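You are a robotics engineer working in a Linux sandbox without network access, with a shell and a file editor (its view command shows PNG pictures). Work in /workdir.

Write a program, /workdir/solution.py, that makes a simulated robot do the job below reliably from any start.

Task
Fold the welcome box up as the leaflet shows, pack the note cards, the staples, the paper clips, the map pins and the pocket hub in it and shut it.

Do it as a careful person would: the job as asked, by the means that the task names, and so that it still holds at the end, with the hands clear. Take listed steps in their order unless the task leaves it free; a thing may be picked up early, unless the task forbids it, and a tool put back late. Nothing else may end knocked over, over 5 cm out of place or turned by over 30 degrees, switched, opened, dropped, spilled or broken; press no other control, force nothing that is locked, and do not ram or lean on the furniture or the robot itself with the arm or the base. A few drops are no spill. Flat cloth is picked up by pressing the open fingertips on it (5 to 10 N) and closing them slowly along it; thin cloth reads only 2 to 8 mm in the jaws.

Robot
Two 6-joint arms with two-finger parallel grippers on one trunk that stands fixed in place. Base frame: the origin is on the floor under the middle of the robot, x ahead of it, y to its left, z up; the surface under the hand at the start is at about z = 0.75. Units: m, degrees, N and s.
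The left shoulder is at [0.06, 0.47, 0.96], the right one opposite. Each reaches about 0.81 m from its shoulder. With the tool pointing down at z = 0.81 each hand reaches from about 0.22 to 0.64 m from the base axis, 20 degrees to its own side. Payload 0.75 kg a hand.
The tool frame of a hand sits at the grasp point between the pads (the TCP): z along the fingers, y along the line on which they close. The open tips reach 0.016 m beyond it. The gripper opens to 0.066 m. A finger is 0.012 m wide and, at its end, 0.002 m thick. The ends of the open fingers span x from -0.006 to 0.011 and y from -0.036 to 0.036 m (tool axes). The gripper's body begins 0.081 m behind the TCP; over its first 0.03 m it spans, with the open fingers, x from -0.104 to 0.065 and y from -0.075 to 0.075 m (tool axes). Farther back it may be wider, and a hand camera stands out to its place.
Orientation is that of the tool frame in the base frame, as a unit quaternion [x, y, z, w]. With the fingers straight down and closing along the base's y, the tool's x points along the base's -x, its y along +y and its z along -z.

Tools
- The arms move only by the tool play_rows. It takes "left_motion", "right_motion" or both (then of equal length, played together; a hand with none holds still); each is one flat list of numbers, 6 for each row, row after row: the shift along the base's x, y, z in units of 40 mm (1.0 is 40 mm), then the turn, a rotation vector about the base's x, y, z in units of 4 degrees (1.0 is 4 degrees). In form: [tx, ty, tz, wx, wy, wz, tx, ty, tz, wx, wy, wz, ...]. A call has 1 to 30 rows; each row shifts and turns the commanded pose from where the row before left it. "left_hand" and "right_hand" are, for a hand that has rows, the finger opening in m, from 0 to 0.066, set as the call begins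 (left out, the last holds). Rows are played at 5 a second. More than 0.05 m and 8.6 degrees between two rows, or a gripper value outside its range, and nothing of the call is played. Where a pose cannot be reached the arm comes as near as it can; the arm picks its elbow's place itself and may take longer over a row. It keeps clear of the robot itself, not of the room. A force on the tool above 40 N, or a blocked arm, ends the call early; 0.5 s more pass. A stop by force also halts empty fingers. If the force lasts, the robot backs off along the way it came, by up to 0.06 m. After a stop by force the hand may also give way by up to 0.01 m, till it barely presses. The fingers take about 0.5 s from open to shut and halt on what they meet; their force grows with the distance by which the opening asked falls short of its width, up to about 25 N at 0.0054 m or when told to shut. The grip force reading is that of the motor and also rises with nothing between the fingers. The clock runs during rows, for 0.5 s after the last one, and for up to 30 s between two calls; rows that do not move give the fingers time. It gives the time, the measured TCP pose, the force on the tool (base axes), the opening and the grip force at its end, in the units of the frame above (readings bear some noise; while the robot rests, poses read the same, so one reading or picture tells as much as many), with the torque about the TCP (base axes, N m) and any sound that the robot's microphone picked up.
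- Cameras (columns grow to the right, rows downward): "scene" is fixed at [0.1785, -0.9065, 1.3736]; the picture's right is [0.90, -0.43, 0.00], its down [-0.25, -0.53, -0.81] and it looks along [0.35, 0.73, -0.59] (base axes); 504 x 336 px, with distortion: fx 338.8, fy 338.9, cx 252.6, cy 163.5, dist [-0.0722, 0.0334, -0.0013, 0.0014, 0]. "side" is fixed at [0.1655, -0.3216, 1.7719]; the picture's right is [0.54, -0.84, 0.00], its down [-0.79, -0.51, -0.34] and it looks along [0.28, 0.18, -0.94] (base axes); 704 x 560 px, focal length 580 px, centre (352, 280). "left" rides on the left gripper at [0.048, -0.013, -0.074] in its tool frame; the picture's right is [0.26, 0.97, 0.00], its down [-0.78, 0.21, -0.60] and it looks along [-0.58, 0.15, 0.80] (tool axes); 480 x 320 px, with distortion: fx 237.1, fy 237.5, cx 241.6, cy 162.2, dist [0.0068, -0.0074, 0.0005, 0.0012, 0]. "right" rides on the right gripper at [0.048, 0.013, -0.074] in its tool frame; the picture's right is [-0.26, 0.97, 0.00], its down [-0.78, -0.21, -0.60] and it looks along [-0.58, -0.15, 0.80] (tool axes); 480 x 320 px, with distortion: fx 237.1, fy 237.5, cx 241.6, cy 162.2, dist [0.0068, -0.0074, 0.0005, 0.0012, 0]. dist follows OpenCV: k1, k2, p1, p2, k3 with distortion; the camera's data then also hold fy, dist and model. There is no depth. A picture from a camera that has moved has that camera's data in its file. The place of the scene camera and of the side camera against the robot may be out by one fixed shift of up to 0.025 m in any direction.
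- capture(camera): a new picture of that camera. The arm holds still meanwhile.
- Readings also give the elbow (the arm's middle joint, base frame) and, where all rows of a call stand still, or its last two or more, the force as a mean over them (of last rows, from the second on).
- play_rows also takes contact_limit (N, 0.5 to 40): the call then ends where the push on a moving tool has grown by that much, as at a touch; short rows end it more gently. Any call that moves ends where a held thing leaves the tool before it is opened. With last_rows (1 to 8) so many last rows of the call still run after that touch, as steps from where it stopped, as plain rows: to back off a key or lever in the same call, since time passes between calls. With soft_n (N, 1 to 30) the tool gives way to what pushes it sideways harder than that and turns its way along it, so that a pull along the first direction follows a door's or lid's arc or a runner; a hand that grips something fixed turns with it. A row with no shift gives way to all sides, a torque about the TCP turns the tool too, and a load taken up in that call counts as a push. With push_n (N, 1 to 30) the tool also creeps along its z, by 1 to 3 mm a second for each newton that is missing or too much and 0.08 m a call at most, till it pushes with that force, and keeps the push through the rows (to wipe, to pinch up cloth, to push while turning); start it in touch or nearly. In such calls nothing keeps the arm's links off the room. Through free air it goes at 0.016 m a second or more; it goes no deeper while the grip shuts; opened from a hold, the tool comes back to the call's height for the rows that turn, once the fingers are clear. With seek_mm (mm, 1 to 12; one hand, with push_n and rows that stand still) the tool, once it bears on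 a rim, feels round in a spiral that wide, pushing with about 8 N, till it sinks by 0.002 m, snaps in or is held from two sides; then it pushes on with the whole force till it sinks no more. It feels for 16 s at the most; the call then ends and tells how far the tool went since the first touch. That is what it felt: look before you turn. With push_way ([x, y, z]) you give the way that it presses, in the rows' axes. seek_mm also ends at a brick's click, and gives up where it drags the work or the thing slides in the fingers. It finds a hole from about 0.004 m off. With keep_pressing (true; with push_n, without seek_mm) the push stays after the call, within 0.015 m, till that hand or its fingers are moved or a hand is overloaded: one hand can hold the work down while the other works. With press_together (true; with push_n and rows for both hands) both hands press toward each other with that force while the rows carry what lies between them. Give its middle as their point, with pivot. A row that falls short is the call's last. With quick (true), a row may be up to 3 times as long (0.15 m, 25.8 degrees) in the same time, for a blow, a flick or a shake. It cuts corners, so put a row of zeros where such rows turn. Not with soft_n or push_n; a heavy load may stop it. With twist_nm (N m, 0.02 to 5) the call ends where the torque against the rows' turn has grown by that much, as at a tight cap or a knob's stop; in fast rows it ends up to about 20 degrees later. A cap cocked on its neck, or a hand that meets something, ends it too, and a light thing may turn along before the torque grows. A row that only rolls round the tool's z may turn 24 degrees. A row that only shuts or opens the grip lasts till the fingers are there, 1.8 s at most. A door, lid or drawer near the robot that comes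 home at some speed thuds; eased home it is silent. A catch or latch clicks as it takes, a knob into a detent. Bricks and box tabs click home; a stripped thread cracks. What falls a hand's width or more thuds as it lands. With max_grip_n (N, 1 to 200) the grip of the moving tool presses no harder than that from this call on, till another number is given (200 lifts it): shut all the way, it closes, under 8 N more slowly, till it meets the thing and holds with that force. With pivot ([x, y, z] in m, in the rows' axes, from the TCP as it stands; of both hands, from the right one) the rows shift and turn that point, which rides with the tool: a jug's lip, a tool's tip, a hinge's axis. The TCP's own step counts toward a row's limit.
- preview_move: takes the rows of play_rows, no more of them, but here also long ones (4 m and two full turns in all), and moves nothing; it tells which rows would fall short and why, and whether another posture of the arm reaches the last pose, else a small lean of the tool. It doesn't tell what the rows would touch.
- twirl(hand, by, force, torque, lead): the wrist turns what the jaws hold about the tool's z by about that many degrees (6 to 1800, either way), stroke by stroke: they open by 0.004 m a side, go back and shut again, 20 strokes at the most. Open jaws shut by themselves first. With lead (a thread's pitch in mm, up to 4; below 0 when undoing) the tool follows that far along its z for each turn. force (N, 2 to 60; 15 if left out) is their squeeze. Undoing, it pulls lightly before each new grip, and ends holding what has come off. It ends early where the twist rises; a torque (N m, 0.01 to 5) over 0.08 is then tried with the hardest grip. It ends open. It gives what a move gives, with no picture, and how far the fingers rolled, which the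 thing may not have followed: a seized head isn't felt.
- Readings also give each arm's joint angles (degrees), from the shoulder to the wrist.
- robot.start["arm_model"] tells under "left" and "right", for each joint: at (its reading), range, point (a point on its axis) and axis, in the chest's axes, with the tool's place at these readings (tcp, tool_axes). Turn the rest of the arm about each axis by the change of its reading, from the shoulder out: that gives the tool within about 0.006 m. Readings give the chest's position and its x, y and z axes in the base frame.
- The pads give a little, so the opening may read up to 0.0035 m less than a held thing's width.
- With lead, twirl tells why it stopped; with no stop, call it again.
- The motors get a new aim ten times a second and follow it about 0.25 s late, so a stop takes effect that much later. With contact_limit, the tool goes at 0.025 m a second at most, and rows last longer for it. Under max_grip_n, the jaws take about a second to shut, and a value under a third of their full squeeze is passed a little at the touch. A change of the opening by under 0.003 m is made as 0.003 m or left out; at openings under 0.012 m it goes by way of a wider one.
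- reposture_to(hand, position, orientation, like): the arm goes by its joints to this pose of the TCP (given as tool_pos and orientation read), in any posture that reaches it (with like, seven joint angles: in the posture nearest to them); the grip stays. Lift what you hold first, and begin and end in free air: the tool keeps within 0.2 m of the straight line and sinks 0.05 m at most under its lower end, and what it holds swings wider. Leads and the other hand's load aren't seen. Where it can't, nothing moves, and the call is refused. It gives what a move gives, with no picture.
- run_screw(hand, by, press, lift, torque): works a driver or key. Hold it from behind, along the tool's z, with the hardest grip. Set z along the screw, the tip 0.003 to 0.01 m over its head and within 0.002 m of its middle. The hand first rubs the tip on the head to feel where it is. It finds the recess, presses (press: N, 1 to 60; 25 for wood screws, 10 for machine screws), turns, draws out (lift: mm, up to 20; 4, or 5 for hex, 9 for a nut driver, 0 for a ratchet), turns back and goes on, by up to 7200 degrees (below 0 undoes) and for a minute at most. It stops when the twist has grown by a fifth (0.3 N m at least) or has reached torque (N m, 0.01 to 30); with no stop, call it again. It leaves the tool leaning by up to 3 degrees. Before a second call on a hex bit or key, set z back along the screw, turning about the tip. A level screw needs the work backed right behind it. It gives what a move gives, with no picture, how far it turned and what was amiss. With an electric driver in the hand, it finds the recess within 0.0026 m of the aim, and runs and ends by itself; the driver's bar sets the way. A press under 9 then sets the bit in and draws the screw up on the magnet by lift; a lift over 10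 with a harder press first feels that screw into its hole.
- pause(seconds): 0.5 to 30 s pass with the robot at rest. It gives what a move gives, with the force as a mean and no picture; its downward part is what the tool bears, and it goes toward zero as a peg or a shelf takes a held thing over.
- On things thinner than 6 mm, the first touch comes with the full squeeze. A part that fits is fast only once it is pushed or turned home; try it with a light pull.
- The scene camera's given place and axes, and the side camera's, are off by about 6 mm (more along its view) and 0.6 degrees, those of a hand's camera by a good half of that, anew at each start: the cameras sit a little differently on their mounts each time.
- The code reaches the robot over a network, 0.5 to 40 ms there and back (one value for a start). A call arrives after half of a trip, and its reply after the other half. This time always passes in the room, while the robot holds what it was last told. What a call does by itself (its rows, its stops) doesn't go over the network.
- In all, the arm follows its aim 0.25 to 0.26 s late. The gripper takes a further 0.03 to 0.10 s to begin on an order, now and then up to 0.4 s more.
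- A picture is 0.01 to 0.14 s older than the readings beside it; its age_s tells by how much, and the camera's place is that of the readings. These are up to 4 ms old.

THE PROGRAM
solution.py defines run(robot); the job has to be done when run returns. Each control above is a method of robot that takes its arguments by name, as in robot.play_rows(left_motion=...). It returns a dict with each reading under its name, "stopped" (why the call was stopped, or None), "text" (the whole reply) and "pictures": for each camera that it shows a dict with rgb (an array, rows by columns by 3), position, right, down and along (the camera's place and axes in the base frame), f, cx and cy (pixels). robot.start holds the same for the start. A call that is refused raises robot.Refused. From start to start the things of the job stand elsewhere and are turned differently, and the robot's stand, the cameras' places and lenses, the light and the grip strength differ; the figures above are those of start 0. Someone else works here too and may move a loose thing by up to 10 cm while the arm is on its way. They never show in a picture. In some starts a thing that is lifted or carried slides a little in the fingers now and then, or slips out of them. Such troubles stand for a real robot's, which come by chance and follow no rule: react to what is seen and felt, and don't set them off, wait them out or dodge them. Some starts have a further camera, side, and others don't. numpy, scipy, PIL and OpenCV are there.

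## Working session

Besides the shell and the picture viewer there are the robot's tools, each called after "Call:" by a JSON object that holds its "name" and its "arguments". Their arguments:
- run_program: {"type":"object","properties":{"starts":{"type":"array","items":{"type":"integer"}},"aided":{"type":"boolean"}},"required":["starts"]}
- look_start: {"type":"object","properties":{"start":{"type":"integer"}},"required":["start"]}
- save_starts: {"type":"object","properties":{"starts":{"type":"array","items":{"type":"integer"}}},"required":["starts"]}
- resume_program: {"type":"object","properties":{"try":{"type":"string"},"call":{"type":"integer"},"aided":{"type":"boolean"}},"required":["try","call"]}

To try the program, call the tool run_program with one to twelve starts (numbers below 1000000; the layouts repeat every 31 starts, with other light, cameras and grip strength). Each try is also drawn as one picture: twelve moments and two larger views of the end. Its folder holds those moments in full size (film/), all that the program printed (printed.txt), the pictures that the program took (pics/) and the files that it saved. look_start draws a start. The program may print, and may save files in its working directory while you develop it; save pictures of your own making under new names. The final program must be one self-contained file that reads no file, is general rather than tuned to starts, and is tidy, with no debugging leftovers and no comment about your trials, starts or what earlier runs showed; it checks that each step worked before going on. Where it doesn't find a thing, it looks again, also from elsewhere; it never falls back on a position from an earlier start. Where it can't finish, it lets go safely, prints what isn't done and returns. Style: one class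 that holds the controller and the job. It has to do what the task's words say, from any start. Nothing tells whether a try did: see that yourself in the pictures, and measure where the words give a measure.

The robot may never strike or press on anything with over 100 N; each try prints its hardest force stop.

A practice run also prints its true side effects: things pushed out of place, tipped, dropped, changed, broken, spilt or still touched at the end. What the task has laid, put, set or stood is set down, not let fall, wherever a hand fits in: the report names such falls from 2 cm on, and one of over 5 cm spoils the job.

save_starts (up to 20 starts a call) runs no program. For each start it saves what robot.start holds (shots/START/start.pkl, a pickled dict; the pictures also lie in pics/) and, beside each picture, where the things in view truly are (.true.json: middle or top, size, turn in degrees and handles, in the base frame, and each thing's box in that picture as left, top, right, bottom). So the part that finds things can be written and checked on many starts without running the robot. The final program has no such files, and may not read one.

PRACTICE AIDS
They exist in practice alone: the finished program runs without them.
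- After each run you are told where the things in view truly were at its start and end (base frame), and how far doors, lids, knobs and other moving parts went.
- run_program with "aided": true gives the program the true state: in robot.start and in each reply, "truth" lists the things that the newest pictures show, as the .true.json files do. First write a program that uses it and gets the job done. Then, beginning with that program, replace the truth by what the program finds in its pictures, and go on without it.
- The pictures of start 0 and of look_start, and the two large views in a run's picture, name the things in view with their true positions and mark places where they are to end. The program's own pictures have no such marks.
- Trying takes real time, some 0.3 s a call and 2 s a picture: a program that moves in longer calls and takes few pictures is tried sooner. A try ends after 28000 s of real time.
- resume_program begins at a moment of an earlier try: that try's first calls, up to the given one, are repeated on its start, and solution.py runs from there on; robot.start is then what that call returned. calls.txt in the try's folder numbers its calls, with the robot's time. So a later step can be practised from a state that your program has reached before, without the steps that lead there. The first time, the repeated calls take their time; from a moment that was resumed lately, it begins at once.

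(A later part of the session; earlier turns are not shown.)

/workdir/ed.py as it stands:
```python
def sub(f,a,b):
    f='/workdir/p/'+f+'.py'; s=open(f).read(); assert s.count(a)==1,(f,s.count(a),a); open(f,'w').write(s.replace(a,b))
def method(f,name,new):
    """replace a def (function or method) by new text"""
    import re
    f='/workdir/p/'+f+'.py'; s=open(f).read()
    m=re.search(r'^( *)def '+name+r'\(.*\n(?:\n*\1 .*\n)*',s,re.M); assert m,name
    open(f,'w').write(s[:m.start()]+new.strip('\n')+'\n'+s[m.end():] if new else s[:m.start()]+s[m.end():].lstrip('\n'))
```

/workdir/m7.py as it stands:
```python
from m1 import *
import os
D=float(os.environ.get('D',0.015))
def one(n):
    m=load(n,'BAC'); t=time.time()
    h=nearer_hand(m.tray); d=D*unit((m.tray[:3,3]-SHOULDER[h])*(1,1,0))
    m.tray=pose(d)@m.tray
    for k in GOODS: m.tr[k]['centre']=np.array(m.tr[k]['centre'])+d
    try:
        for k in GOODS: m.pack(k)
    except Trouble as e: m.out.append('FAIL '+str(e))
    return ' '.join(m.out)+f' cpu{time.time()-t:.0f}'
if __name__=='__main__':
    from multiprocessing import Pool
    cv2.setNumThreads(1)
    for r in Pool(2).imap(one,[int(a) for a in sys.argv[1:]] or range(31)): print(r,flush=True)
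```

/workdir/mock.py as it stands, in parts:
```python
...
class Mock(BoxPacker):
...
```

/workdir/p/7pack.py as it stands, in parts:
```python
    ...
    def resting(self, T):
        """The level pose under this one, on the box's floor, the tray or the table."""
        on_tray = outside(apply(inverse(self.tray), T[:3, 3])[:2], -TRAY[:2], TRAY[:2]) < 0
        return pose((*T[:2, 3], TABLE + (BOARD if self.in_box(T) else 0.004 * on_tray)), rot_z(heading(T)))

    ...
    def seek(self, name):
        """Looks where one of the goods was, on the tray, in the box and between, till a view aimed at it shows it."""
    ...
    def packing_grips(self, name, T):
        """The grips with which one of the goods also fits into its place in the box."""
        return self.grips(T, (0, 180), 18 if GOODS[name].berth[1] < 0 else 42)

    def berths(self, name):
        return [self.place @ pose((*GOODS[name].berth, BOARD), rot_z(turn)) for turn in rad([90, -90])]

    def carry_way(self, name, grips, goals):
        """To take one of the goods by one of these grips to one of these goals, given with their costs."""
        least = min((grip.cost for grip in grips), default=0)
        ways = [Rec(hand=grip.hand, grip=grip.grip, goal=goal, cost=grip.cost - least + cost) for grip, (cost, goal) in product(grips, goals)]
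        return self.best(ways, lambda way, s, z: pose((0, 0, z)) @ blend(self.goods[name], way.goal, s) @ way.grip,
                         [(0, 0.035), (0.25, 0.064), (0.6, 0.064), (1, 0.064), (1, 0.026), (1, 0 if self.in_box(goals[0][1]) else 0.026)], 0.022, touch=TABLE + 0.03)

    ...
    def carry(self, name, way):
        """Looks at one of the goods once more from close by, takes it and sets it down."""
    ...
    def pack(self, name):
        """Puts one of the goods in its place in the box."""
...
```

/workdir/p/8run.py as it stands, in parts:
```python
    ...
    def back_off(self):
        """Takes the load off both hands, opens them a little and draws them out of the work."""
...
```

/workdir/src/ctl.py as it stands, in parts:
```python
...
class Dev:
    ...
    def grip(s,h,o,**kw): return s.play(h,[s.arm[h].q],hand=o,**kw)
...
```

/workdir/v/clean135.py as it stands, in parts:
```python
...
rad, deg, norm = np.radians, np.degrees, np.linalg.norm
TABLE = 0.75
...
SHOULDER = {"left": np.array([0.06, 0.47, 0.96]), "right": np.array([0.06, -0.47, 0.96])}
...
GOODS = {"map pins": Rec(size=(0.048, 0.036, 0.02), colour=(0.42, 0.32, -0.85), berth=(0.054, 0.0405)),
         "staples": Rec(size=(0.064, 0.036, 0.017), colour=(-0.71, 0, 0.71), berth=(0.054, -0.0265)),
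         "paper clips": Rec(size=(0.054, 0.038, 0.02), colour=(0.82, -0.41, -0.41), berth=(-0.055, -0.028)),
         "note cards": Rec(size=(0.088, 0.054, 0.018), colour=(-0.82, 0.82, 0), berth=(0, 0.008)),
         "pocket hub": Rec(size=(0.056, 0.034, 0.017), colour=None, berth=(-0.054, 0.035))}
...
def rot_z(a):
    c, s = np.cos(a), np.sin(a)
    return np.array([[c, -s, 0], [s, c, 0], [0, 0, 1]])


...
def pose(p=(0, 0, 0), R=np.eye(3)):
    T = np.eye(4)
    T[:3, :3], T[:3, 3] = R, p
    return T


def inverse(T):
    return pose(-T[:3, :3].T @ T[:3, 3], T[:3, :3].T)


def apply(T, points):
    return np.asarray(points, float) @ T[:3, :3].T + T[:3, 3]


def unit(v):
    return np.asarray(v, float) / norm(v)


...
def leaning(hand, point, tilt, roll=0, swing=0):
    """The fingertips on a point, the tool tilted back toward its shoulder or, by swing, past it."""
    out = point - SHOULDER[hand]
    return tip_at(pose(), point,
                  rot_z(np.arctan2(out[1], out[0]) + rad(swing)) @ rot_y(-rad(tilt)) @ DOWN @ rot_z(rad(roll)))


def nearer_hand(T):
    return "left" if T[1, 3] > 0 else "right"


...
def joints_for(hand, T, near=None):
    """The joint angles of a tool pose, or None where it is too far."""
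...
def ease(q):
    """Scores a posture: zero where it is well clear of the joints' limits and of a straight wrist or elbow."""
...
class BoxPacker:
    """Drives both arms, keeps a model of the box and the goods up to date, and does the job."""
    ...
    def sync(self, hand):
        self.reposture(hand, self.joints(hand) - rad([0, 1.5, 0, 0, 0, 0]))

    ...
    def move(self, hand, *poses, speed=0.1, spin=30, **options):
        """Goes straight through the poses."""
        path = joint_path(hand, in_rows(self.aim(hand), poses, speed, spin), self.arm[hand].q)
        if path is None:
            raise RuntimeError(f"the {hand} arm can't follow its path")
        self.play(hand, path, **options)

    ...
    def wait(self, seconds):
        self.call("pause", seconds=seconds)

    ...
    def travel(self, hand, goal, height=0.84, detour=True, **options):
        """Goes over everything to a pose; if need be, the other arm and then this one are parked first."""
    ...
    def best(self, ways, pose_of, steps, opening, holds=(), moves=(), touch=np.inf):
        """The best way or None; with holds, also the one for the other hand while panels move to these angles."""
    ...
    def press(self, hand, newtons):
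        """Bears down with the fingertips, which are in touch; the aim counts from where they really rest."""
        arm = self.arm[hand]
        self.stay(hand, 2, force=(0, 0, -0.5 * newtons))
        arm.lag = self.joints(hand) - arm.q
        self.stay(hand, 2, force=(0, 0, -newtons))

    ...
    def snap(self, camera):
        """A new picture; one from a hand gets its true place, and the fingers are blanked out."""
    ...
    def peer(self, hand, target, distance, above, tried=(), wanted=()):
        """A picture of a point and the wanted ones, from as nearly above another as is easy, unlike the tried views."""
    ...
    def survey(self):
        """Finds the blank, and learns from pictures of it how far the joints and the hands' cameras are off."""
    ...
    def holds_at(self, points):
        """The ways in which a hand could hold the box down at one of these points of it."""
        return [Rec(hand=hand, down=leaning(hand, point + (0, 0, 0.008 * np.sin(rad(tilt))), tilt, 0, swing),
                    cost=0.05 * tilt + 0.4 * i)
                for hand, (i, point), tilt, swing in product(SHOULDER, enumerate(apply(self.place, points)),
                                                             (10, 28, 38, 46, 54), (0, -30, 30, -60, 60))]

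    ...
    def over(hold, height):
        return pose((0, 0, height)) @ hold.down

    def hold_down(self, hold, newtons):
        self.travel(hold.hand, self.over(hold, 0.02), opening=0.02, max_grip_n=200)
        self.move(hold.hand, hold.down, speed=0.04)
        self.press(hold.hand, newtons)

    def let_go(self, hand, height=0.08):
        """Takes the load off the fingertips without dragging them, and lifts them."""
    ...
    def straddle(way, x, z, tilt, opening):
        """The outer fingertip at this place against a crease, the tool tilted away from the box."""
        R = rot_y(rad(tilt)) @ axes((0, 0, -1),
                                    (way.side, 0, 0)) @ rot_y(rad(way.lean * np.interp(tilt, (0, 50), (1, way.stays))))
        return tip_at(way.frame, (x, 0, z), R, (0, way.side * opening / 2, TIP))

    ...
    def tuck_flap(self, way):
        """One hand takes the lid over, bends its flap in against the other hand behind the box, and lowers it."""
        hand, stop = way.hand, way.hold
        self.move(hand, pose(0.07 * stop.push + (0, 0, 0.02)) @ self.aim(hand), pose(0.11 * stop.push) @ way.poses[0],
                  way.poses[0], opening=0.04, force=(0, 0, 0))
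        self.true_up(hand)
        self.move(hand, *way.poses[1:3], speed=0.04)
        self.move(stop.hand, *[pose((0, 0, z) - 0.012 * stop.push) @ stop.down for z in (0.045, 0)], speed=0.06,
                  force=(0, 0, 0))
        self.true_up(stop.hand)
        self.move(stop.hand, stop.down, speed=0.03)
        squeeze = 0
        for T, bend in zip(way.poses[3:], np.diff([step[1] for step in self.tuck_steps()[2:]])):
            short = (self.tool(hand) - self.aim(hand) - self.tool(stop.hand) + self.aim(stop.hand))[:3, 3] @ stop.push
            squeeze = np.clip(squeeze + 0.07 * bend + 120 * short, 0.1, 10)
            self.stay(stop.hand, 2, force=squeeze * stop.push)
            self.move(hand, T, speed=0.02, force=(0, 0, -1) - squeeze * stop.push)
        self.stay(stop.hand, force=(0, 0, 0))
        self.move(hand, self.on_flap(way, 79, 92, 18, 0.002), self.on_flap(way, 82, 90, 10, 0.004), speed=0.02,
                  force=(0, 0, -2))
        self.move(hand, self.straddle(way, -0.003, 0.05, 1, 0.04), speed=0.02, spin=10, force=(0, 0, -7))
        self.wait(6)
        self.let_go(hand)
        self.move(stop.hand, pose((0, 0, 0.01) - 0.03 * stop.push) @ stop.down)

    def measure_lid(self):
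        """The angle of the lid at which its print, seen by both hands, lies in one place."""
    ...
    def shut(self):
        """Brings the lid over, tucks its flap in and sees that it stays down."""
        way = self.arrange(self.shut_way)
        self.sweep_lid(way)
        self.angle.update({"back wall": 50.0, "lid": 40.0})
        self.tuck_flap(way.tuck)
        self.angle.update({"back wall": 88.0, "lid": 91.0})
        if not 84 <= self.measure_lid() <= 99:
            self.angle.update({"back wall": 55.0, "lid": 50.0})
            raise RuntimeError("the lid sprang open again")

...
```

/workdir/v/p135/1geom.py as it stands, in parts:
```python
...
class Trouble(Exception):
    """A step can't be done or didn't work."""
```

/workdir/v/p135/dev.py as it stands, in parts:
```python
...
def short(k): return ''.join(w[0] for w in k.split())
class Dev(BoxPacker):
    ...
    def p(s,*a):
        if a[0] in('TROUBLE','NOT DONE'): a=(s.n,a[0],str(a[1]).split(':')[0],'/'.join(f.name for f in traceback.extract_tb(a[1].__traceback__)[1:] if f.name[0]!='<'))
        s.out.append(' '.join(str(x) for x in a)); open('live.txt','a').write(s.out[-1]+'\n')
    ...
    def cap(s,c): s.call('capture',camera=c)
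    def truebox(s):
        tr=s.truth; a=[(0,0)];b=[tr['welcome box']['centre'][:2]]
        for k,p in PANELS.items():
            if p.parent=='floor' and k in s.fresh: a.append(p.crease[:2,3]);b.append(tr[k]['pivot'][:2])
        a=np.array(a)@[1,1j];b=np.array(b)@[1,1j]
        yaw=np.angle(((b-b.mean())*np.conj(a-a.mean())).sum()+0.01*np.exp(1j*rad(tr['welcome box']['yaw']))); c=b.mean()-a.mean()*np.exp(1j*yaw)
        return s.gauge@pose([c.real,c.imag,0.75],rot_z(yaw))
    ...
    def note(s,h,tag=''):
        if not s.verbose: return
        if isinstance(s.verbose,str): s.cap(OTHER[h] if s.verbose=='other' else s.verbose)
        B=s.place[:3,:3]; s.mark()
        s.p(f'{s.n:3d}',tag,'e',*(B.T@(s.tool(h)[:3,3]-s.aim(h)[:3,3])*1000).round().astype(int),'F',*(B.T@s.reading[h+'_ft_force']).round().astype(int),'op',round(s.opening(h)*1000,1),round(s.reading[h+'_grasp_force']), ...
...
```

```bash
cd /workdir; sed -n 1,118p p/2arm.py; cat p/dev.py; cat p/x.py
```

```text
class BoxPacker:
    """Drives both arms, keeps a model of the box and the goods up to date, and does the job."""

    def __init__(self, robot):
        self.robot = robot
        self.reading = robot.start
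        self.arm = {hand: Rec(mount=np.eye(4), offset=np.zeros(6), eye=np.eye(4), slack=np.zeros(6), lag=np.zeros(6),
                              force=np.zeros(3), opening=WIDE, busy=False, command=None, view=None, q=self.read_joints(hand))
                    for hand in SHOULDER}
        self.place = None  # the pose of the box's floor
        self.angle = {name: 0.0 for name in PANELS}  # of each panel against its parent, in degrees
        self.bar = POOR  # the score that a way has to beat
        self.clicks = 0
        self.tray = None
        self.goods = {}  # their poses, as far as they are known
        self.size = {name: np.array(good.size) for name, good in GOODS.items()}  # as they lie
        self.set_down = set()
        self.near_limit = ([0], [0.2])  # the free part of the table: values of y, and x at each
        self.far_limit = ([0], [0.55])

    # ------------------------------------------------------------------ the arms

    def call(self, control, **arguments):
        """Uses one of the robot's controls; keeps the readings and counts the clicks heard."""
        try:
            reply = getattr(self.robot, control)(**arguments)
        except self.robot.Refused as refusal:
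            raise Trouble(f"{control} was refused: {refusal}") from refusal
        if "left_tool_pos" in reply:
            self.reading = reply
        self.clicks += str(reply.get("heard")).count("click")
        return reply

    def read_pose(self, hand):
        return pose(self.reading[hand + "_tool_pos"],
                    Rotation.from_quat(self.reading[hand + "_orientation"]).as_matrix())

    def read_joints(self, hand):
        return rad(np.array(self.reading[hand + "_joint angles"])[[0, 1, 3, 4, 5, 6]]) * JOINT_SIGN[hand]

    def joints(self, hand):
        """The joint angles at which a faultless arm would have its tool where this one's is."""
        arm, read = self.arm[hand], self.read_joints(hand)
        q = joints_for(hand, arm.mount @ self.read_pose(hand), read)
        return (read if q is None else q) + arm.offset

    def command_for(self, hand, q):
        return inverse(self.arm[hand].mount) @ forward(hand, q - self.arm[hand].offset)

    def tool(self, hand):
        return forward(hand, self.joints(hand))

    def aim(self, hand):
        return forward(hand, self.arm[hand].q)

    def opening(self, hand):
        return self.reading[hand + "_opening"]

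    def reposture(self, hand, q):
        """Goes by the joints; this also makes the commanded pose known, from which rows count."""
        arm = self.arm[hand]
        T = self.command_for(hand, q)
        reply = self.call("reposture_to", hand=hand, position=T[:3, 3].tolist(),
                          orientation=Rotation.from_matrix(T[:3, :3]).as_quat().tolist(),
                          like=np.insert(deg((q - arm.offset) * JOINT_SIGN[hand]), 2, 0).tolist())
        if reply["stopped"]:
            self.settle()
            raise Trouble(f"the {hand} arm stopped: {reply['stopped']}")
        arm.command, arm.q, arm.force = T, q, np.zeros(3)

    def settle(self):
        """After a stop the commands are where the arms have got to."""
        for hand, arm in self.arm.items():
            arm.command, arm.q, arm.force = self.holding(hand), self.joints(hand), np.zeros(3)

    def holding(self, hand):
        """The command that keeps an arm where it is against its own weight."""
        q = self.read_joints(hand)
        sag = rad(SAG * weight_torques(link_frames(hand, q)))
        return forward(hand, q - sag) @ inverse(forward(hand, q)) @ self.read_pose(hand)

    def true_up(self, hand):
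        """In free air, what the tool is off its aim tells how far the command is from what it was taken to be."""
        arm, tool, aim = self.arm[hand], self.tool(hand), self.aim(hand)
        if norm(self.reading[hand + "_ft_force"]) < 15:
            arm.command = pose(arm.command[:3, 3] + tool[:3, 3] - aim[:3, 3], tool[:3, :3] @ aim[:3, :3].T @ arm.command[:3, :3])

    def sync(self, hand):
        self.reposture(hand, self.joints(hand) - rad([0, 1.5, 0, 0, 0, 0]))

    def play(self, hand, path, opening=None, force=None, **options):
        """Plays joint angles as rows, allowing for sag and friction; force is what the fingertips are to exert."""
        arm = self.arm[hand]
        before = arm.force
        if force is not None:
            arm.force = np.array(force, float)
        if not before.any():
            arm.lag = np.zeros(6)
        if opening is not None:
            options[hand + "_hand"] = arm.opening = float(np.clip(opening, 0, WIDE))
        commands = [arm.command]
        for i, q in enumerate(path):
            frames = link_frames(hand, q)
            weight = weight_torques(frames)
            force = before + (arm.force - before) * min(1, (i + 1) / min(3, len(path)))
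            push = joint_torques(frames, 5, apply(frames[5], (0, 0, TIP)), force)
            step = (q - arm.q) / rad(0.15)
            arm.slack = np.clip(step, -0.5, 0.5) if arm.force[2] < -4 else np.clip(arm.slack + step, -1, 1)
            lead = (STICK + STICK_LOAD * abs(weight - 1.4 * push)) * arm.slack + GIVE * push - SAG * weight
            for goal in in_rows(arm.command, [self.command_for(hand, q + arm.lag + rad(lead))], 0.24, 42):
                commands.append(goal)
                arm.q, arm.command = q, goal
        while len(commands) > 1:
            reply = self.call("play_rows", **{hand + "_motion": as_rows(commands[:31])}, **options)
            options.pop(hand + "_hand", None)
            done = int(re.search(r"row (\d+)", reply["stopped"])[1]) if "left the tool" in str(reply["stopped"]) else 30


import sys, pickle, copy, time, traceback
np.set_printoptions(precision=4,suppress=True,linewidth=200)
KNOWN=('taken','stopped','text','t','truth','pictures','chest position','chest axes','arm_model')
def short(k): return ''.join(w[0] for w in k.split())
class Dev(BoxPacker):
    def __init__(s,robot,state=None):
        super().__init__(robot); s.log=[]; s.calls=[]; s.truth={}; s.n=0; s.out=[]; s.states={}; s.last={}; s.gauge=np.eye(4)
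        if state:
            s.__dict__.update(pickle.load(open(f'/workdir/runs/{state[0]}/states.pkl','rb'))[state[1]])
            if state[0]<'076': s.fresh=set(s.truth); s.gauge=s.place@inverse(s.truebox())
        s.verbose=False; s.rescue=False; s.take(robot.start)
        if state:
            for h in SHOULDER: s.snap(h)
    def p(s,*a):
        if a[0] in('TROUBLE','NOT DONE'): a=(s.n,a[0],str(a[1]).split(':')[0],'/'.join(f.name for f in traceback.extract_tb(a[1].__traceback__)[1:] if f.name[0]!='<'))
        s.out.append(' '.join(str(x) for x in a)); open('live.txt','a').write(s.out[-1]+'\n')
    def mark(s,name=None):
        views={h:getattr(a,'view',None) for h,a in s.arm.items()}
        for a in s.arm.values(): a.view=None
        s.states[s.n]=copy.deepcopy({k:v for k,v in s.__dict__.items() if k not in('robot','reading','log','out','states','light','calls') and not callable(v)})
        for h,a in s.arm.items(): a.view=views[h]
        if name: s.p('MARK',name,s.n,'t',s.reading['t'])
    def call(s,control,**a):
        s.n+=1; r=s.take(super().call(control,**a))
        st=[f for f in traceback.extract_stack() if f.name not in('<module>','call','play','move','stay','wait','persist','<lambda>','work','job','run')]
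        s.calls.append(dict(n=s.n,control=control,where=[(f.name,f.lineno) for f in st[-3:]],stop=r.get('stopped'),t=s.reading['t'],**{h:dict(F=s.reading[h+'_ft_force'],M=s.reading[h+'_moment'],op=s.opening(h),g=s.reading[h+'_grasp_force'],q=s.joints(h),aim=A.q,ff=A.force,lag=A.lag,cmd=A.command,read=s.read_joints(h)) for h,A in s.arm.items()}))
        if control=='capture':
            c=a['camera']; s.log.append(dict(cam=c,tag=str(s.n),pic=r['pictures'][c],r={k:v for k,v in s.reading.items() if k not in('pictures','truth','text')},truth=dict(s.truth),fresh=s.fresh))
        return r
    def take(s,r):
        s.fresh=set()
        for t in r.get('truth') or []:
            k=t['name'].replace('welcome box ',''); s.truth[k]=t; s.fresh.add(k)
        if r.get('stopped'): s.p(s.n,'gave' if 'left the tool' in r['stopped'] else 'STOP '+r['stopped'][11:].split('(the read')[0].replace('the force on the tool passed its limit at',''))
        for k in r:
            if k not in KNOWN and not k.startswith(('left_','right_','stopped in')) and 'allow a turn' not in k and k!='stops so far': s.p(s.n,'NOTE',k[:60],':',str(r[k])[:90])
        return r
    def cap(s,c): s.call('capture',camera=c)
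    def truebox(s):
        tr=s.truth; a=[(0,0)];b=[tr['welcome box']['centre'][:2]]
        for k,p in PANELS.items():
            if p.parent=='floor' and k in s.fresh: a.append(p.crease[:2,3]);b.append(tr[k]['pivot'][:2])
        a=np.array(a)@[1,1j];b=np.array(b)@[1,1j]
        yaw=np.angle(((b-b.mean())*np.conj(a-a.mean())).sum()+0.01*np.exp(1j*rad(tr['welcome box']['yaw']))); c=b.mean()-a.mean()*np.exp(1j*yaw)
        return s.gauge@pose([c.real,c.imag,0.75],rot_z(yaw))
    def perr(s,A,B=None):
        B=s.truebox() if B is None else B
        return ' '.join(f'{v:.1f}' for v in (*(A[:2,3]-B[:2,3])*1000,deg(wrap(2*(heading(A)-heading(B))))/2))
    def shown(s,k,t):
        new=abs(s.last.get(k,0)-t['now'])>1.2
        if new: s.last[k]=t['now']
        return new
    def tr(s):
        if 'welcome box' not in s.fresh: return ''
        b=s.truth['welcome box']
        return ' '.join(map(str,['@',*b['centre'][:2],round(b['yaw'])%360,f"tilt{b['tilt']}" if b['tilt'] else '',*[short(k)+'='+str(round(t['now'])) for k,t in s.truth.items() if 'now' in t and k in s.fresh and s.shown(k,t)]]))
    def note(s,h,tag=''):
        if not s.verbose: return
        if isinstance(s.verbose,str): s.cap(OTHER[h] if s.verbose=='other' else s.verbose)
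        B=s.place[:3,:3]; s.mark()
        s.p(f'{s.n:3d}',tag,'e',*(B.T@(s.tool(h)[:3,3]-s.aim(h)[:3,3])*1000).round().astype(int),'F',*(B.T@s.reading[h+'_ft_force']).round().astype(int),'op',round(s.opening(h)*1000,1),round(s.reading[h+'_grasp_force']),s.tr())
    def track(s,view,expected,names,reach,earlier=None):
        s.log[-1]['track']=dict(pose=view.pose,mask=np.packbits(np.isnan(view.shade)),names=names,reach=reach,place=s.place,angle=dict(expected),second=bool(earlier))
        f=super().track(view,expected,names,reach,earlier)
        if "welcome box" in s.fresh and expected!=s.angle and abs(expected["front wall"]-s.truth["front wall"]["now"])>20: s.p(s.n,"alt",round(f.hits),round(f.share,2)); return f
        if 'welcome box' in s.fresh:
            bad={k:round(f.angles[k]-s.truth[k]['now']) for k in PANELS if k in s.fresh and abs(f.angles[k]-s.truth[k]['now'])>2.5 and ('ear' not in k or k in names or s.angle[k])}
            s.p(s.n,'look' if earlier or not names or not face_on(view,f.angles,names[0]) else 'face',view.hand[0],('' if f.sure else 'UNSURE')+'vague'*bool(f.vague),f'{f.hits:.0f} {f.share:.2f} err',s.perr(f.place),*[f'{short(k)}{v:+d}' for k,v in bad.items()],s.tr())
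            if s.rescue and f.sure and (any(abs(v)>8 for v in bad.values()) or norm(f.place[:2,3]-s.truebox()[:2,3])>0.008):
                s.p('RESCUE'); f.place=s.truebox(); f.angles.update({k:s.truth[k]['now'] for k in bad}); s.angle.update({k:s.truth[k]['now'] for k in bad})
        else: s.p(s.n,'look',view.hand[0],f.sure,f'{f.hits:.0f} {f.share:.2f}',*[f'{short(k)}={f.angles[k]:.0f}' for k in names])
        return f
    def spot(s,view,name,near,reach):
        f=super().spot(view,name,near,reach); s.log[-1].setdefault('spots',[]).append((name,near,reach,view.pose))
        if name==s.now: s.p(s.n,'spot',short(name),f'{s.score:.2f}',name in s.fresh and f is not None and s.perr(f,s.item(name)),s.inbox(name))
        return f
    def item(s,k): return s.gauge@pose(s.truth[k]['centre'],rot_z(rad(s.truth[k]['yaw'])))
    def inbox(s,k):
        T=inverse(s.truebox())@s.item(k)
        return f"in {(T[:3,3]*1000).round()} {deg(heading(T))%180:.0f} t{s.truth[k]['tilt']}" if k in s.fresh and norm(T[:2,3])<.13 else ''
    def pack(s,name):
        s.now=name; s.mark(); super().pack(name)
    def look(s,*a,**k):
        v=super().look(*a,**k); s.mark(); return v
    def shift_box(s,goal):
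        s.p('shift to',goal[:2,3].round(3),round(deg(heading(goal)))%360); super().shift_box(goal)
    def survey(s):
        super().survey(); cv2.imwrite('light.png',np.uint8(np.clip(np.nan_to_num(s.light[2]),0,1.2)*200)[::-1,::-1])
        for h,a in s.arm.items(): s.p(h,deg(a.offset).round(1),(a.eye[:3,3]*1000).round(1))
        if s.truth:
            s.fresh=set(s.truth); t=s.truth.get('goods tray')
            s.p('box err',s.perr(s.place),s.tr(),'tray err',t and s.perr(s.tray,pose(t['centre'],rot_z(rad(t['yaw'])))),'edge',s.near_limit[1][[0,-1]].round(3))
            s.gauge=s.place@inverse(s.truebox())
        s.mark('surveyed')
def run(robot):
    t0=time.time(); d=Dev(robot,STATE)
    try: job(d)
    except Exception: d.p('EXC',repr(sys.exc_info()[1]),*[f'{f.name}:{f.lineno}' for f in traceback.extract_tb(sys.exc_info()[2])[1:]])
    d.p('real',round(time.time()-t0),'cpu',round(time.process_time()),'sim',d.reading['t'],'calls',d.n)
    pickle.dump(d.log,open('log.pkl','wb')); pickle.dump(d.calls,open('calls.pkl','wb')); pickle.dump(d.states,open('states.pkl','wb')); open('out.txt','w').write('\n'.join(d.out)+'\n')
STATE=None
def job(d): d.work(); d.cap('scene'); d.last={}; d.p('END',d.tr(),'clicks',d.clicks)
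```

```bash
cd /workdir; cat > p/x.py <<'E'
STATE=None
def job(d):
    d.cap('scene'); d.cap('left')
    t=d.truth['goods tray']; d.tray=pose((*t['centre'][:2],TABLE),rot_z(rad(t['yaw'])))
    d.place=pose((0.415,0.014,TABLE),rot_z(rad(172)))
    for k in d.angle: d.angle[k]=90.0
    d.angle['floor']=0.0
    for h in SHOULDER: d.snap(h); d.sync(h)
    d.peer('right',apply(d.place,(0,0,0.05)),0.3,SHOULDER['right'])
    d.place=d.truebox()
    def show(tag):
        d.cap('right'); d.p(tag,d.reading['t'],d.reading['left_ft_force'],*[short(k)+'=%.1f'%t['now'] for k,t in d.truth.items() if 'now' in t and k in d.fresh and ('lid' in k or k=='back wall')])
    show('start')
    for i in range(2): d.wait(30); show('waited')
    h='left'
    down=leaning(h,apply(d.place,(0,-0.055,0.052)),10,0,0)
    d.travel(h,pose((0,0,0.04))@down,opening=0.02,max_grip_n=200)
    for f,w in ((7,1),(7,30),(14,2),(14,30),(22,30)):
        d.move(h,down,speed=0.03); d.press(h,f); d.wait(w); show(f'pressed {f} {w}'); d.let_go(h,0.04); show('off'); d.wait(3); show('3s'); d.wait(20); show('20s')
E
./mk
```

```text
(no output)
```

Call:
{"name": "resume_program", "arguments": {"try": "135_start358", "call": 1076, "aided": true}}

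```text
start 358: the program ran to its end; ended at 2497 s after 69 calls; force stops 0; side effects: none; picture: runs/136_start358/film.png
truly, at the start (base frame, m): welcome box middle [0.42, -0.274, 0.751], turned -8.0 degrees; note cards middle [0.579, 0.179, 0.763], turned -97.0 degrees; welcome box inside top [0.42, -0.272, 0.753], turned -8.0 degrees; staples middle [0.499, 0.221, 0.762], turned -12.0 degrees; paper clips middle [0.49, 0.156, 0.764], turned -7.0 degrees; map pins middle [0.404, 0.241, 0.764], turned -14.0 degrees; pocket hub middle [0.395, 0.174, 0.762], turned -8.0 degrees; welcome box left back ear middle [0.31, -0.152, 0.751], turned to 0.0 degrees (shut 90.0, open 0.0); welcome box left lid wing middle [0.334, -0.051, 0.751], turned to 0.0 degrees (shut 90.0, open 0.0); welcome box left side middle [0.295, -0.256, 0.751], turned to 0.0 degrees (shut 90.0, open 0.0); welcome box back wall middle [0.434, -0.169, 0.751], turned to -0.0 degrees (shut 90.0, open 0.0); welcome box lid middle [0.448, -0.07, 0.751], turned to 0.0 degrees (shut 90.0, open 0.0); welcome box lid flap middle [0.462, 0.025, 0.751], turned to 0.0 degrees (shut 90.0, open 0.0); goods tray middle [0.483, 0.196, 0.754], turned -100.0 degrees; welcome box left front ear middle [0.28, -0.363, 0.751], turned to -0.0 degrees (shut 90.0, open 0.0); welcome box front wall middle [0.405, -0.379, 0.751], turned to -0.0 degrees (shut 90.0, open 0.0)
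truly, at the end (base frame, m): welcome box middle [0.414, 0.021, 0.751], turned 173.0 degrees; note cards middle [0.412, 0.015, 0.762], turned -98.0 degrees; welcome box inside top [0.414, 0.019, 0.753], turned 173.0 degrees; staples middle [0.362, 0.055, 0.761], turned -98.0 degrees; paper clips middle [0.474, 0.038, 0.763], turned -94.0 degrees; map pins middle [0.356, -0.011, 0.763], turned 83.0 degrees; pocket hub middle [0.465, -0.024, 0.761], turned 82.0 degrees; welcome box wall top middle [0.424, 0.098, 0.799], turned to 92.8 degrees (shut 90.0, open 0.0); welcome box inner wall middle [0.423, 0.095, 0.776], turned to 86.4 degrees (shut 90.0, open 0.0); welcome box lid flap middle [0.423, 0.09, 0.773], turned to 84.8 degrees (shut 90.0, open 0.0); welcome box front wall middle [0.424, 0.102, 0.776], turned to 89.4 degrees (shut 90.0, open 0.0); welcome box lid middle [0.413, 0.014, 0.796], turned to 94.9 degrees (shut 90.0, open 0.0); welcome box right front ear middle [0.353, 0.107, 0.775], turned to 89.6 degrees (shut 90.0, open 0.0); welcome box left front ear middle [0.495, 0.089, 0.775], turned to 89.6 degrees (shut 90.0, open 0.0); welcome box left lid wing middle [0.508, 0.004, 0.778], turned to 96.0 degrees (shut 90.0, open 0.0); welcome box right lid wing middle [0.318, 0.028, 0.778], turned to 93.6 degrees (shut 90.0, open 0.0)
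truly, parts that move: welcome box left back ear turns from 90 (shut) to 0 (open) degrees: 0 at the start, -66.6 to 154 on the way, 89.4 at the end; welcome box left lid wing turns from 90 (shut) to 0 (open) degrees: 0 at the start, 0 to 163.3 on the way, 96 at the end; welcome box left side turns from 90 (shut) to 0 (open) degrees: 0 at the start, 0 to 156.5 on the way, 90.3 at the end; welcome box back wall turns from 90 (shut) to 0 (open) degrees: -0 at the start, -2 to 90.6 on the way, 86.9 at the end; welcome box lid turns from 90 (shut) to 0 (open) degrees: 0 at the start, -1.9 to 94.9 on the way, 94.9 at the end; welcome box lid flap turns from 90 (shut) to 0 (open) degrees: 0 at the start, 0 to 118.8 on the way, 84.8 at the end; welcome box left front ear turns from 90 (shut) to 0 (open) degrees: -0 at the start, -66.6 to 148 on the way, 89.6 at the end; welcome box front wall turns from 90 (shut) to 0 (open) degrees: -0 at the start, -1.9 to 90.9 on the way, 89.4 at the end
```

```bash
cd /workdir; cat runs/136_start358/out.txt
```

```text
start 2185.7 [1.5, -0.7, -0.2] lf=90.4 bw=86.9 l=87.5 rlw=93.7 llw=96.4
waited 2216.2 [2.4, -0.4, 0.7] lf=90.4 bw=86.9 l=87.5 rlw=93.7 llw=96.4
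waited 2246.7 [2.0, -1.0, -0.6] lf=90.4 bw=86.9 l=87.5 rlw=93.7 llw=96.4
pressed 7 1 2256.1 [-0.9, 0.2, 3.2] lf=86.3 l=93.4 rlw=93.7 llw=96.0
off 2258.4 [-0.3, -0.1, -2.3] lf=86.3 l=93.4 rlw=93.7 llw=96.0
3s 2261.9 [0.2, -0.2, -1.9] lf=86.3 l=93.4 rlw=93.7 llw=96.0
20s 2282.4 [-0.4, -1.2, -2.7] lf=86.3 l=93.4 rlw=93.7 llw=96.0
pressed 7 30 2316.6 [-2.6, 2.6, 4.5] lf=86.2 l=93.5 rlw=93.7 llw=96.0
off 2319.0 [-0.5, -0.6, -2.4] lf=86.2 l=93.5 llw=96.0
3s 2322.5 [0.5, -1.0, -3.0] lf=86.2 l=93.5 llw=96.0
20s 2343.0 [0.2, -0.1, -1.2] lf=86.2 l=93.5 llw=96.0
pressed 14 2 2349.2 [-1.3, 1.1, 12.4] lf=86.1 l=93.6 rlw=93.7 llw=96.0
off 2351.6 [0.1, -0.1, -2.0] lf=86.1 l=93.6 rlw=93.7 llw=96.0
3s 2355.1 [0.4, -0.4, -2.6] lf=86.1 l=93.6 rlw=93.7 llw=96.0
20s 2375.6 [-0.5, -0.2, -1.4] lf=86.1 l=93.6 rlw=93.7 llw=96.0
pressed 14 30 2409.8 [-0.4, 0.2, 9.5] lf=84.7 l=94.9 rlw=93.7
off 2412.1 [-0.3, -1.0, -1.7] lf=84.8 l=94.9 rlw=93.7 llw=96.0
3s 2415.7 [-0.1, -0.7, -2.3] lf=84.8 l=94.9 rlw=93.7 llw=96.0
20s 2436.2 [-0.7, -1.5, -2.5] lf=84.8 l=94.9 rlw=93.7 llw=96.0
pressed 22 30 2470.4 [2.5, -2.2, 21.1] lf=84.8 l=94.9 rlw=93.6
off 2472.7 [-0.1, -1.0, -1.9] lf=84.8 l=94.9 rlw=93.6 llw=96.0
3s 2476.2 [-0.1, -0.2, -2.6] lf=84.8 l=94.9 rlw=93.6 llw=96.0
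20s 2496.8 [-0.1, 0.3, -1.6] lf=84.8 l=94.9 rlw=93.6 llw=96.0
real 327 cpu 3 sim 2496.8 calls 69
```

```bash
cd /workdir; cp v/xfull.py p/x.py; python3 - <<'E'
from ed import *
sub('6lid','''        self.let_go(hand)
        self.move(stop.hand, pose((0, 0, 0.01) - 0.03 * stop.push) @ stop.down)
        self.note(stop.hand, "off")
''','''        self.let_go(hand, 0.025)
        self.move(stop.hand, pose((0, 0, 0.01) - 0.03 * stop.push) @ stop.down)
        self.note(stop.hand, "off")

    def seat_lid(self, way):
        """Presses the lid flush, now that the back wall is free to lean as it will."""
        self.move(way.hand, *[self.straddle(way, -0.022, z, 1, 0.03) for z in (0.075, 0.052)], speed=0.04, opening=0.03)
        self.press(way.hand, 7)
        self.let_go(way.hand)
''')
sub('6lid','''        self.tuck_flap(way.tuck)
''','''        self.tuck_flap(way.tuck)
        self.seat_lid(way.tuck)
''')
E
./mk; sed -i "s/m.out.append('FAIL '+str(e))/m.out.append('FAIL '+str(e)+' '+'\/'.join(f'{f.name}:{f.lineno}' for f in traceback.extract_tb(e.__traceback__)[1:]))/" m7.py; D=0.015 OMP_NUM_THREADS=1 python3 m7.py 23; D=0.025 OMP_NUM_THREADS=1 python3 m7.py 19 1 11 23; grep -n "def straddle" -A8 p/*.py | head -14; sed -n 119,247p p/2arm.py
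```

```text
23:(48,-18,155) l4 pins29/0 l2 ples18/0 >(36,-6,203) l18 lips18/9 ards38/7 FAIL the left arm can't follow its path pack:1233/bring_nearer:1215/_carry:71/carry:1169/move:136 cpu3
19:(39,-21,187) l6 pins29/0 ples38/7 l2 ples18/0 lips7/38 l10 lips18/9 ards38/7 FAIL the left arm can't follow its path pack:1233/bring_nearer:1215/_carry:71/carry:1169/move:136 cpu2
1:(38,-20,158) pins7/38 FAIL the map pins can't be gripped pack:1234/packing_way:1222 cpu0
11:(48,-32,31) pins38/7 FAIL the left arm can't follow its path pack:1233/bring_nearer:1215/_carry:71/carry:1169/move:136 cpu0
23:(48,-18,155) l4 pins29/0 l2 ples18/0 >(34,-6,195) l23 lips18/9 FAIL the note cards can't be reached pack:1233/bring_nearer:1216 cpu4
p/5front.py:5:    def straddle(way, x, z, tilt, opening):
p/5front.py-6-        """The outer fingertip at this place against a crease, the tool tilted away from the box."""
p/5front.py-7-        R = rot_y(rad(tilt)) @ axes((0, 0, -1), (way.side, 0, 0)) @ rot_y(rad(way.lean * np.interp(tilt, (0, 50), (1, way.stays))))
p/5front.py-8-        return tip_at(way.frame, (x, 0, z), R, (0, way.side * opening / 2, TIP))
p/5front.py-9-
p/5front.py:10:    def straddle_way(self, name, steps, leans, moves, holds=FLOOR_HOLDS):
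p/5front.py-11-        """To work across a crease in these steps while the other hand holds the floor down."""
p/5front.py-12-        ways = [Rec(hand=hand, side=side, lean=lean, stays=stays, frame=frame, cost=0.08 * abs(lean) * (1 + 2 * stays))
p/5front.py-13-                for frame in (self.crease(name, 0.025), self.crease(name, -0.025))
p/5front.py-14-                for hand, side, lean, stays in product(SHOULDER, (1, -1), leans, (0, 0.5)) if lean or not stays]
p/5front.py-15-        return self.best(ways, self.straddle, steps, steps[0][3], self.holds_at(holds), moves)
p/5front.py-16-
p/5front.py-17-    def raise_front(self):
p/5front.py-18-        """Bends the inner wall up; one finger goes under it and lifts it, with the front wall, on an arc."""
            for _ in range(4):
                if "left the tool" in str(reply["stopped"]):  # a panel gave way: both arms take up their loads again
                    back = {hand: commands[done], OTHER[hand]: self.arm[OTHER[hand]].command}
                    reply = self.call("play_rows", **{h + "_motion": as_rows([blend(self.holding(h), T, s / 3) for s in range(4)])
                                                      for h, T in back.items()})
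            if reply["stopped"] or any("out of reach" in key for key in reply):
                self.settle()
                raise Trouble(f"the {hand} arm stopped: {reply['stopped'] or 'a row fell short'}")
            commands = commands[done:]
        if norm((self.tool(hand) - self.aim(hand))[:3, 3]) > 0.03 and norm(self.reading[hand + "_ft_force"]) > 15:
            self.settle()
            raise Trouble(f"something is in the {hand} hand's way")

    def move(self, hand, *poses, speed=0.1, spin=30, **options):
        """Goes straight through the poses."""
        path = joint_path(hand, in_rows(self.aim(hand), poses, speed, spin), self.arm[hand].q)
        if path is None:
            raise Trouble(f"the {hand} arm can't follow its path")
        self.play(hand, path, **options)

    def stay(self, hand, rows=1, **options):
        self.play(hand, [self.arm[hand].q] * rows, **options)

    def await_jaws(self, hand):
        for _ in range(8):
            before = self.opening(hand)
            self.stay(hand)
            if abs(self.opening(hand) - before) < 0.0008:
                break

    def wait(self, seconds):
        self.call("pause", seconds=seconds)

    def room(self, hand, path, opening, touch=0, angles=()):
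        """The least clearance along a path; below the height of touch the fingers may meet the box and the table."""
        parts = [arm_points(hand, q, opening) for q in path[::max(1, len(path) // 10)] + path[-1:]]
        fingers, body = (np.vstack(part) for part in zip(*parts))
        whole = np.vstack([fingers, body])
        loose = np.vstack([fingers[fingers[:, 2] > touch], body])
        gaps = [self.furniture_room(whole), loose[:, 2].min() - TABLE - 0.002,
                np.maximum(self.table_room(fingers) - 0.005, 3 * (fingers[:, 2] - TABLE - 0.006)).min()]
        if self.place is not None:
            for name, frame in panel_frames(self.place, self.angle | dict(angles)).items():
                gaps.append(outside(apply(inverse(frame), loose), *PANELS[name].extent).min() - 0.005)
        return np.nanmin(gaps)

    def apart(self, hand, path, opening):
        """How near a path comes to the other arm."""
        other = self.arm[OTHER[hand]]
        return cKDTree(self.cloud(OTHER[hand], [other.q], other.opening)).query(self.cloud(hand, path, opening))[0].min()

    @staticmethod
    def cloud(hand, path, opening):
        return np.vstack([np.vstack(arm_points(hand, q, opening)) for q in path[::max(1, len(path) // 6)] + path[-1:]])

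    def furniture_room(self, points, under=0):
        """How far points stay from the stand (low ones pass under it), the shoulders, the tray and the table's back."""
        x, y, z = points.T
        gaps = [np.maximum(x - np.where(z < under, 0.08, 0.193), z - 0.86),
                np.maximum(np.hypot(x - 0.06, abs(y) - 0.47) - 0.11, abs(z - 0.97) - 0.12),
                np.minimum(np.interp(y, *self.far_limit) - x, y + 0.7) + 0.7 * (z - TABLE)]
        if self.tray is not None:
            gaps += [outside(apply(inverse(self.tray), points), -size - (0, 0, 1), size) for size in (TRAY + (0.004, 0.004, 0), TRAY + (-0.015, -0.015, 0.017))]
        return np.min(gaps)

    def table_room(self, points):
        """How far points lie behind the table's near edge."""
        return points[:, 0] - np.interp(points[:, 1], *self.near_limit)

    def route(self, hand, goal, height, opening):
        """Joint angles up to a height, over, and down to the goal; None where something is in the way."""
        def raised(T):
            return pose((0, 0, max(0, height - T[2, 3]))) @ T

        start = self.aim(hand)
        up = joint_path(hand, in_rows(start, [raised(start)], 0.15, 30), self.arm[hand].q) or [self.arm[hand].q]
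        approaches = (joint_path(hand, in_rows(goal, [goal, T], 0.12, 30)) for T in (raised(goal), goal @ pose((0, 0, -0.06)), goal))
        down = next(filter(None, approaches), None)
        if down is None:
            return None
        change = down[-1] - up[-1]
        n = 1 + int(max(deg(np.abs(change[[0, 3, 4, 5]]).sum() + abs(change[1] + change[2])) / 7.5,
                        deg(np.abs(change[:3]).max()) / 3.5))
        over = [up[-1] + change * i / n for i in range(n + 1)]
        lifted = [joints_for(hand, raised(forward(hand, q)), q) for q in over]
        if all(joint_room(q) > 2 and q[4] > rad(7) for q in lifted):
            over = lifted
        least = min(0, self.room(hand, up[-1:], opening), self.room(hand, down[-1:], opening))
        near = min(0.04, self.apart(hand, [up[0], down[0]], opening)) - 0.012
        if self.room(hand, over, opening) >= least - 1e-4 and all(self.apart(hand, part, opening) > near for part in (up, over, over[1:], down)):
            return up, over, down[::-1]

    def travel(self, hand, goal, height=0.84, detour=True, **options):
        """Goes over everything to a pose; if need be, the other arm and then this one are parked first."""
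        opening, q = options.get("opening", self.arm[hand].opening), joints_for(hand, goal)
        if q is None:
            raise Trouble(f"the {hand} arm doesn't reach that far")
        for gap in (0.05, 0.2):
            with suppress(Trouble):
                self.make_room(hand, np.linspace(self.arm[hand].q, q, 6).tolist(), gap)
            if route := next(filter(None, (self.route(hand, goal, height + more, opening) for more in (0, 0.04, 0.08, 0.14, 0.2))), None):
                break
        else:
            if not detour:
                raise Trouble(f"the {hand} arm finds no way")
            self.park(hand)
            return self.travel(hand, goal, height, False, **options)
        up, over, down = route
        self.play(hand, up + over[1:-1] + down[:1], **options)
        self.true_up(hand)
        if np.abs(down[-1] - down[0]).max() > 1e-3:
            self.play(hand, down)
            self.true_up(hand)

    def park(self, hand):
        goal = leaning(hand, SHOULDER[hand] * (1, 0.9, 1) + (0.27, 0, 0), 10)
        if norm(goal - self.aim(hand)) > 0.02:
            self.travel(hand, goal, 0.9, False)

    def make_room(self, hand, path, gap=0.05):
        """Parks the other arm if it is idle and near this path."""
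        other = self.arm[OTHER[hand]]
        if self.apart(hand, path[1:], WIDE) < gap and not other.force.any() and not other.busy:
            self.arm[hand].busy = True
            try:
                self.park(OTHER[hand])
            finally:
                self.arm[hand].busy = False
```

```bash
cd /workdir; cp v/p135/7pack.py p/7pack.py; grep -n "^TRAY" p/*.py; python3 - <<'E'
from ed import *
method('7pack','bring_nearer','''    def draw_inward(self, name):
        """Draws one of the goods that lies too far off for a grip toward the tray's middle, pressing on its top."""
        top = apply(self.goods[name], self.size[name] * (0, 0, 1))
        slide = 0.04 * unit((self.tray[:3, 3] - top) * (1, 1, 0))
        way = self.best(self.holds_at([apply(inverse(self.place), top)]), lambda hold, s: pose(s * slide) @ self.over(hold, 0.012), [[0], [1]], 0.02)
        if not way or norm(top - SHOULDER[way.hand]) < 0.65:
            raise Trouble(f"the {name} can't be reached")
        self.hold_down(way, 5)
        self.note(way.hand, "pressed")
        self.move(way.hand, pose(slide) @ way.down, speed=0.03)
        self.note(way.hand, "drawn")
        self.let_go(way.hand)
        self.seek(name)

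    def bring_nearer(self, name):
        """Sets one of the goods down on a free spot of the tray from where a hand gets it into the box more easily."""
        spots, costs = [], []
        for x, y, turn in product((-0.035, 0.035), np.linspace(-0.1, 0.1, 7), rad(range(0, 360, 30))):
            T = self.resting(self.tray @ pose((x, y, 0), rot_z(turn)))
            free = all(norm(T[:3, 3] - there[:3, 3]) > 0.065 for other, there in self.goods.items() if other != name)
            if grips := free and self.packing_grips(name, T):
                onward = [grip.cost - 0.6 * ease(joints_for(grip.hand, berth @ grip.grip)) for grip, berth in product(grips, self.berths(name))]
                spots.append(T)
                costs.append(min(onward + [18]) + 40 * norm(T[:2, 3] - (0.3, 0)) + 12 * abs((T[:3, 3] - SHOULDER[nearer_hand(T)]) @ T[:3, 1]))
        grips = self.grips(self.goods[name], range(0, 360, 90 if self.size[name][0] < 0.06 else 180), 42)
        if way := spots and self.carry_way(name, grips, [(cost - min(costs), T) for cost, T in zip(costs, spots)]):
            self.carry(name, way)
        else:
            self.draw_inward(name)
''')
E
./mk; cat >> mock.py <<'E'
def _draw(s,name):
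    s.out.append('DRAW'); T=s.goods[name]; BoxPacker.draw_inward(s,name); s.goods[name]=pose(0.035*unit((s.tray[:3,3]-T[:3,3])*(1,1,0)))@T
Mock.draw_inward=_draw
E
python3 - <<'E'
t=open('/workdir/m7.py').read()
t=t.replace("        for k in GOODS: m.pack(k)\n","""        for k in GOODS:
            for i in range(3):
                try: m.pack(k); break
                except Trouble as e:
                    m.out.append('T('+str(e)[-14:]+')')
                    if i==2: raise
""")
open('/workdir/m7.py','w').write(t)
E
for D in 0.015 0.03 0.05; do D=$D OMP_NUM_THREADS=1 timeout 180 python3 m7.py 19 1 2 9 11 13 23 25; done
```

```text
p/1geom.py:22:TRAY = np.array([0.085, 0.15, 0.008])  # half width, half length, height
19:(39,-21,187) l4 pins29/0 l12 ples18/9 lips7/38 l10 lips18/9 DRAW l9 ards38/7  hub0/38 >(38,-0,179) l5  hub29/0 cpu3
1:(38,-20,158) >(32,-11,182) l17 pins38/7 l4 ples18/9 l9 lips18/9 l3 ards29/0 >(34,-8,206) l4  hub29/0 cpu2
2:(46,-25,168) l19 pins38/0 l8 ples18/0 >(33,-13,176) l23 lips18/9 l15 ards29/0  hub0/10 r6  hub29/0 cpu30
9:(34,-22,194) l4 pins38/0 l1 ples18/0 >(34,-7,178) l5 lips18/0 l5 ards18/0 l11  hub38/7 cpu1
11:(48,-32,31) DRAW l6 pins38/0 l4 ples18/0 >(36,-2,167) l4 lips18/0 l2 ards10/0 l13  hub38/0 cpu2
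13:(41,-25,183) l10 pins38/0 l5 ples18/0 >(33,-10,183) l3 lips18/9 l5 ards29/0 l14  hub38/7 cpu1
23:(48,-18,155) l4 pins29/0 l2 ples18/0 >(36,-6,203) l18 lips18/9 DRAW >(36,-6,187) l6 ards29/9 l9  hub29/9 cpu4
25:(40,-27,195) >(34,-12,171) l15 pins29/0 l2 ples18/0 >(33,-12,195) l7 lips18/0 r11 ards38/7 l16  hub38/0 cpu3
19:(39,-21,187) l9 pins29/0 ples38/7 l2 ples18/0 DRAW T(n't be gripped) lips7/38 l9 lips18/9 DRAW T(n't be gripped) DRAW l6 ards38/7  hub0/38 >(38,-0,179) l5  hub29/0 cpu4
1:(38,-20,158) DRAW >(32,-11,182) l12 pins29/9 l9 ples18/9 >(34,-8,198) l3 lips18/0 l2 ards29/0 l11  hub29/0 cpu2
2:(46,-25,168) >(34,-13,176) l19 pins38/7 l13 ples18/9 lips0/0 T(get at the box) lips0/0 T(get at the box) lips0/0 T(get at the box) FAIL there is no place where the hands get at the box pack:1247/packing_way:1236/arrange:42/arrange:547 cpu108
9:(34,-22,194) l10 pins38/0 l1 ples18/0 >(34,-7,178) l3 lips18/9 l5 ards18/0 l16  hub38/7 cpu2
11:(48,-32,31) DRAW l11 pins38/0 l6 ples18/9 >(36,-2,167) l4 lips18/0 l2 ards10/0 >(35,-2,167) l25  hub38/7 cpu4
13:(41,-25,183) l20 pins38/7 l4 ples18/0 >(33,-10,183) l3 lips18/9 l5 ards29/0 DRAW l11  hub38/7 cpu3
23:(48,-18,155) l4 pins29/0 l3 ples18/0 >(34,-6,195) l26 lips18/9 DRAW >(33,-3,179) l11 ards38/7 l4  hub29/0 cpu7
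25:(40,-27,195) >(34,-12,171) l14 pins29/0 l2 ples18/0 >(33,-12,195) l8 lips18/0 r12 ards38/7 l15  hub38/0 cpu3
19:(39,-21,187) l9 pins29/9 DRAW T(n't be gripped) DRAW T(n't be gripped) DRAW T(n't be gripped) FAIL the staples can't be gripped pack:1247/packing_way:1235 cpu1
1:(38,-20,158) DRAW T(n't be gripped) DRAW >(32,-11,182) l12 pins29/9 DRAW l10 ples18/9 >(32,-5,182) l4 lips0/10 l1 ards18/0 l24  hub38/7 cpu4
2:(46,-25,168) DRAW T(get at the box) pins38/7 l12 pins38/0 ples29/9 l6 ples18/0 lips10/0 T(get at the box) lips10/0 T(get at the box) lips10/0 T(get at the box) FAIL there is no place where the hands get at the box pack:1247/packing_way:1236/arrange:42/arrange:547 cpu147
9:(34,-22,194) pins0/38 l10 pins38/0 l3 ples18/0 >(34,-7,178) l7 lips18/9 l5 ards29/0 DRAW l11  hub38/7 cpu2
11:(48,-32,31) DRAW T(n't be reached) DRAW T(n't be reached) DRAW T(n't be reached) FAIL the map pins can't be reached pack:1246/bring_nearer:1229/_draw:74/draw_inward:1207 cpu1
13:(41,-25,183) pins0/38 l21 pins38/7 l6 ples18/0 >(33,-10,183) l12 lips18/9 l4 ards29/0 DRAW T(ollow its path) DRAW T(ollow its path) DRAW T(ollow its path) FAIL the right arm can't follow its path pack:1246/bring_nearer:1229/_draw:74/draw_inward:1208/hold_down:635/move:136 cpu5
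23:(48,-18,155) l4 pins29/0 l2 ples18/9 lips38/7 l7 lips18/9 DRAW T(n't be gripped) DRAW l7 ards38/7 >(34,-6,195) l4  hub29/0 cpu3
25:(40,-27,195) >(34,-12,171) l13 pins29/0 l2 ples18/0 r16 lips18/9 >(31,-12,179) r13 ards38/7 r16  hub18/9 cpu4
```

```bash
cd /workdir; cat > p/x.py <<'E'
STATE=None
def job(d):
    d.survey()
    far=sorted(GOODS,key=lambda k:-norm(np.array(d.truth[k]['centre'])-SHOULDER['left']))[:2]
    d.verbose=True
    def show(k): d.p(k,d.truth[k]['centre'],d.truth[k]['yaw'],d.truth[k]['tilt'],'dist',norm((np.array(d.truth[k]['centre'])-SHOULDER['left'])[:2]).round(3),'tray',d.truth['goods tray']['centre'],d.truth['goods tray']['yaw'])
    for k in far:
        d.now=k; d.seek(k); show(k)
        try: d.draw_inward(k)
        except Trouble as e: d.p('TROUBLE',e); d.back_off()
        show(k)
E
./mk
```

```text
(no output)
```

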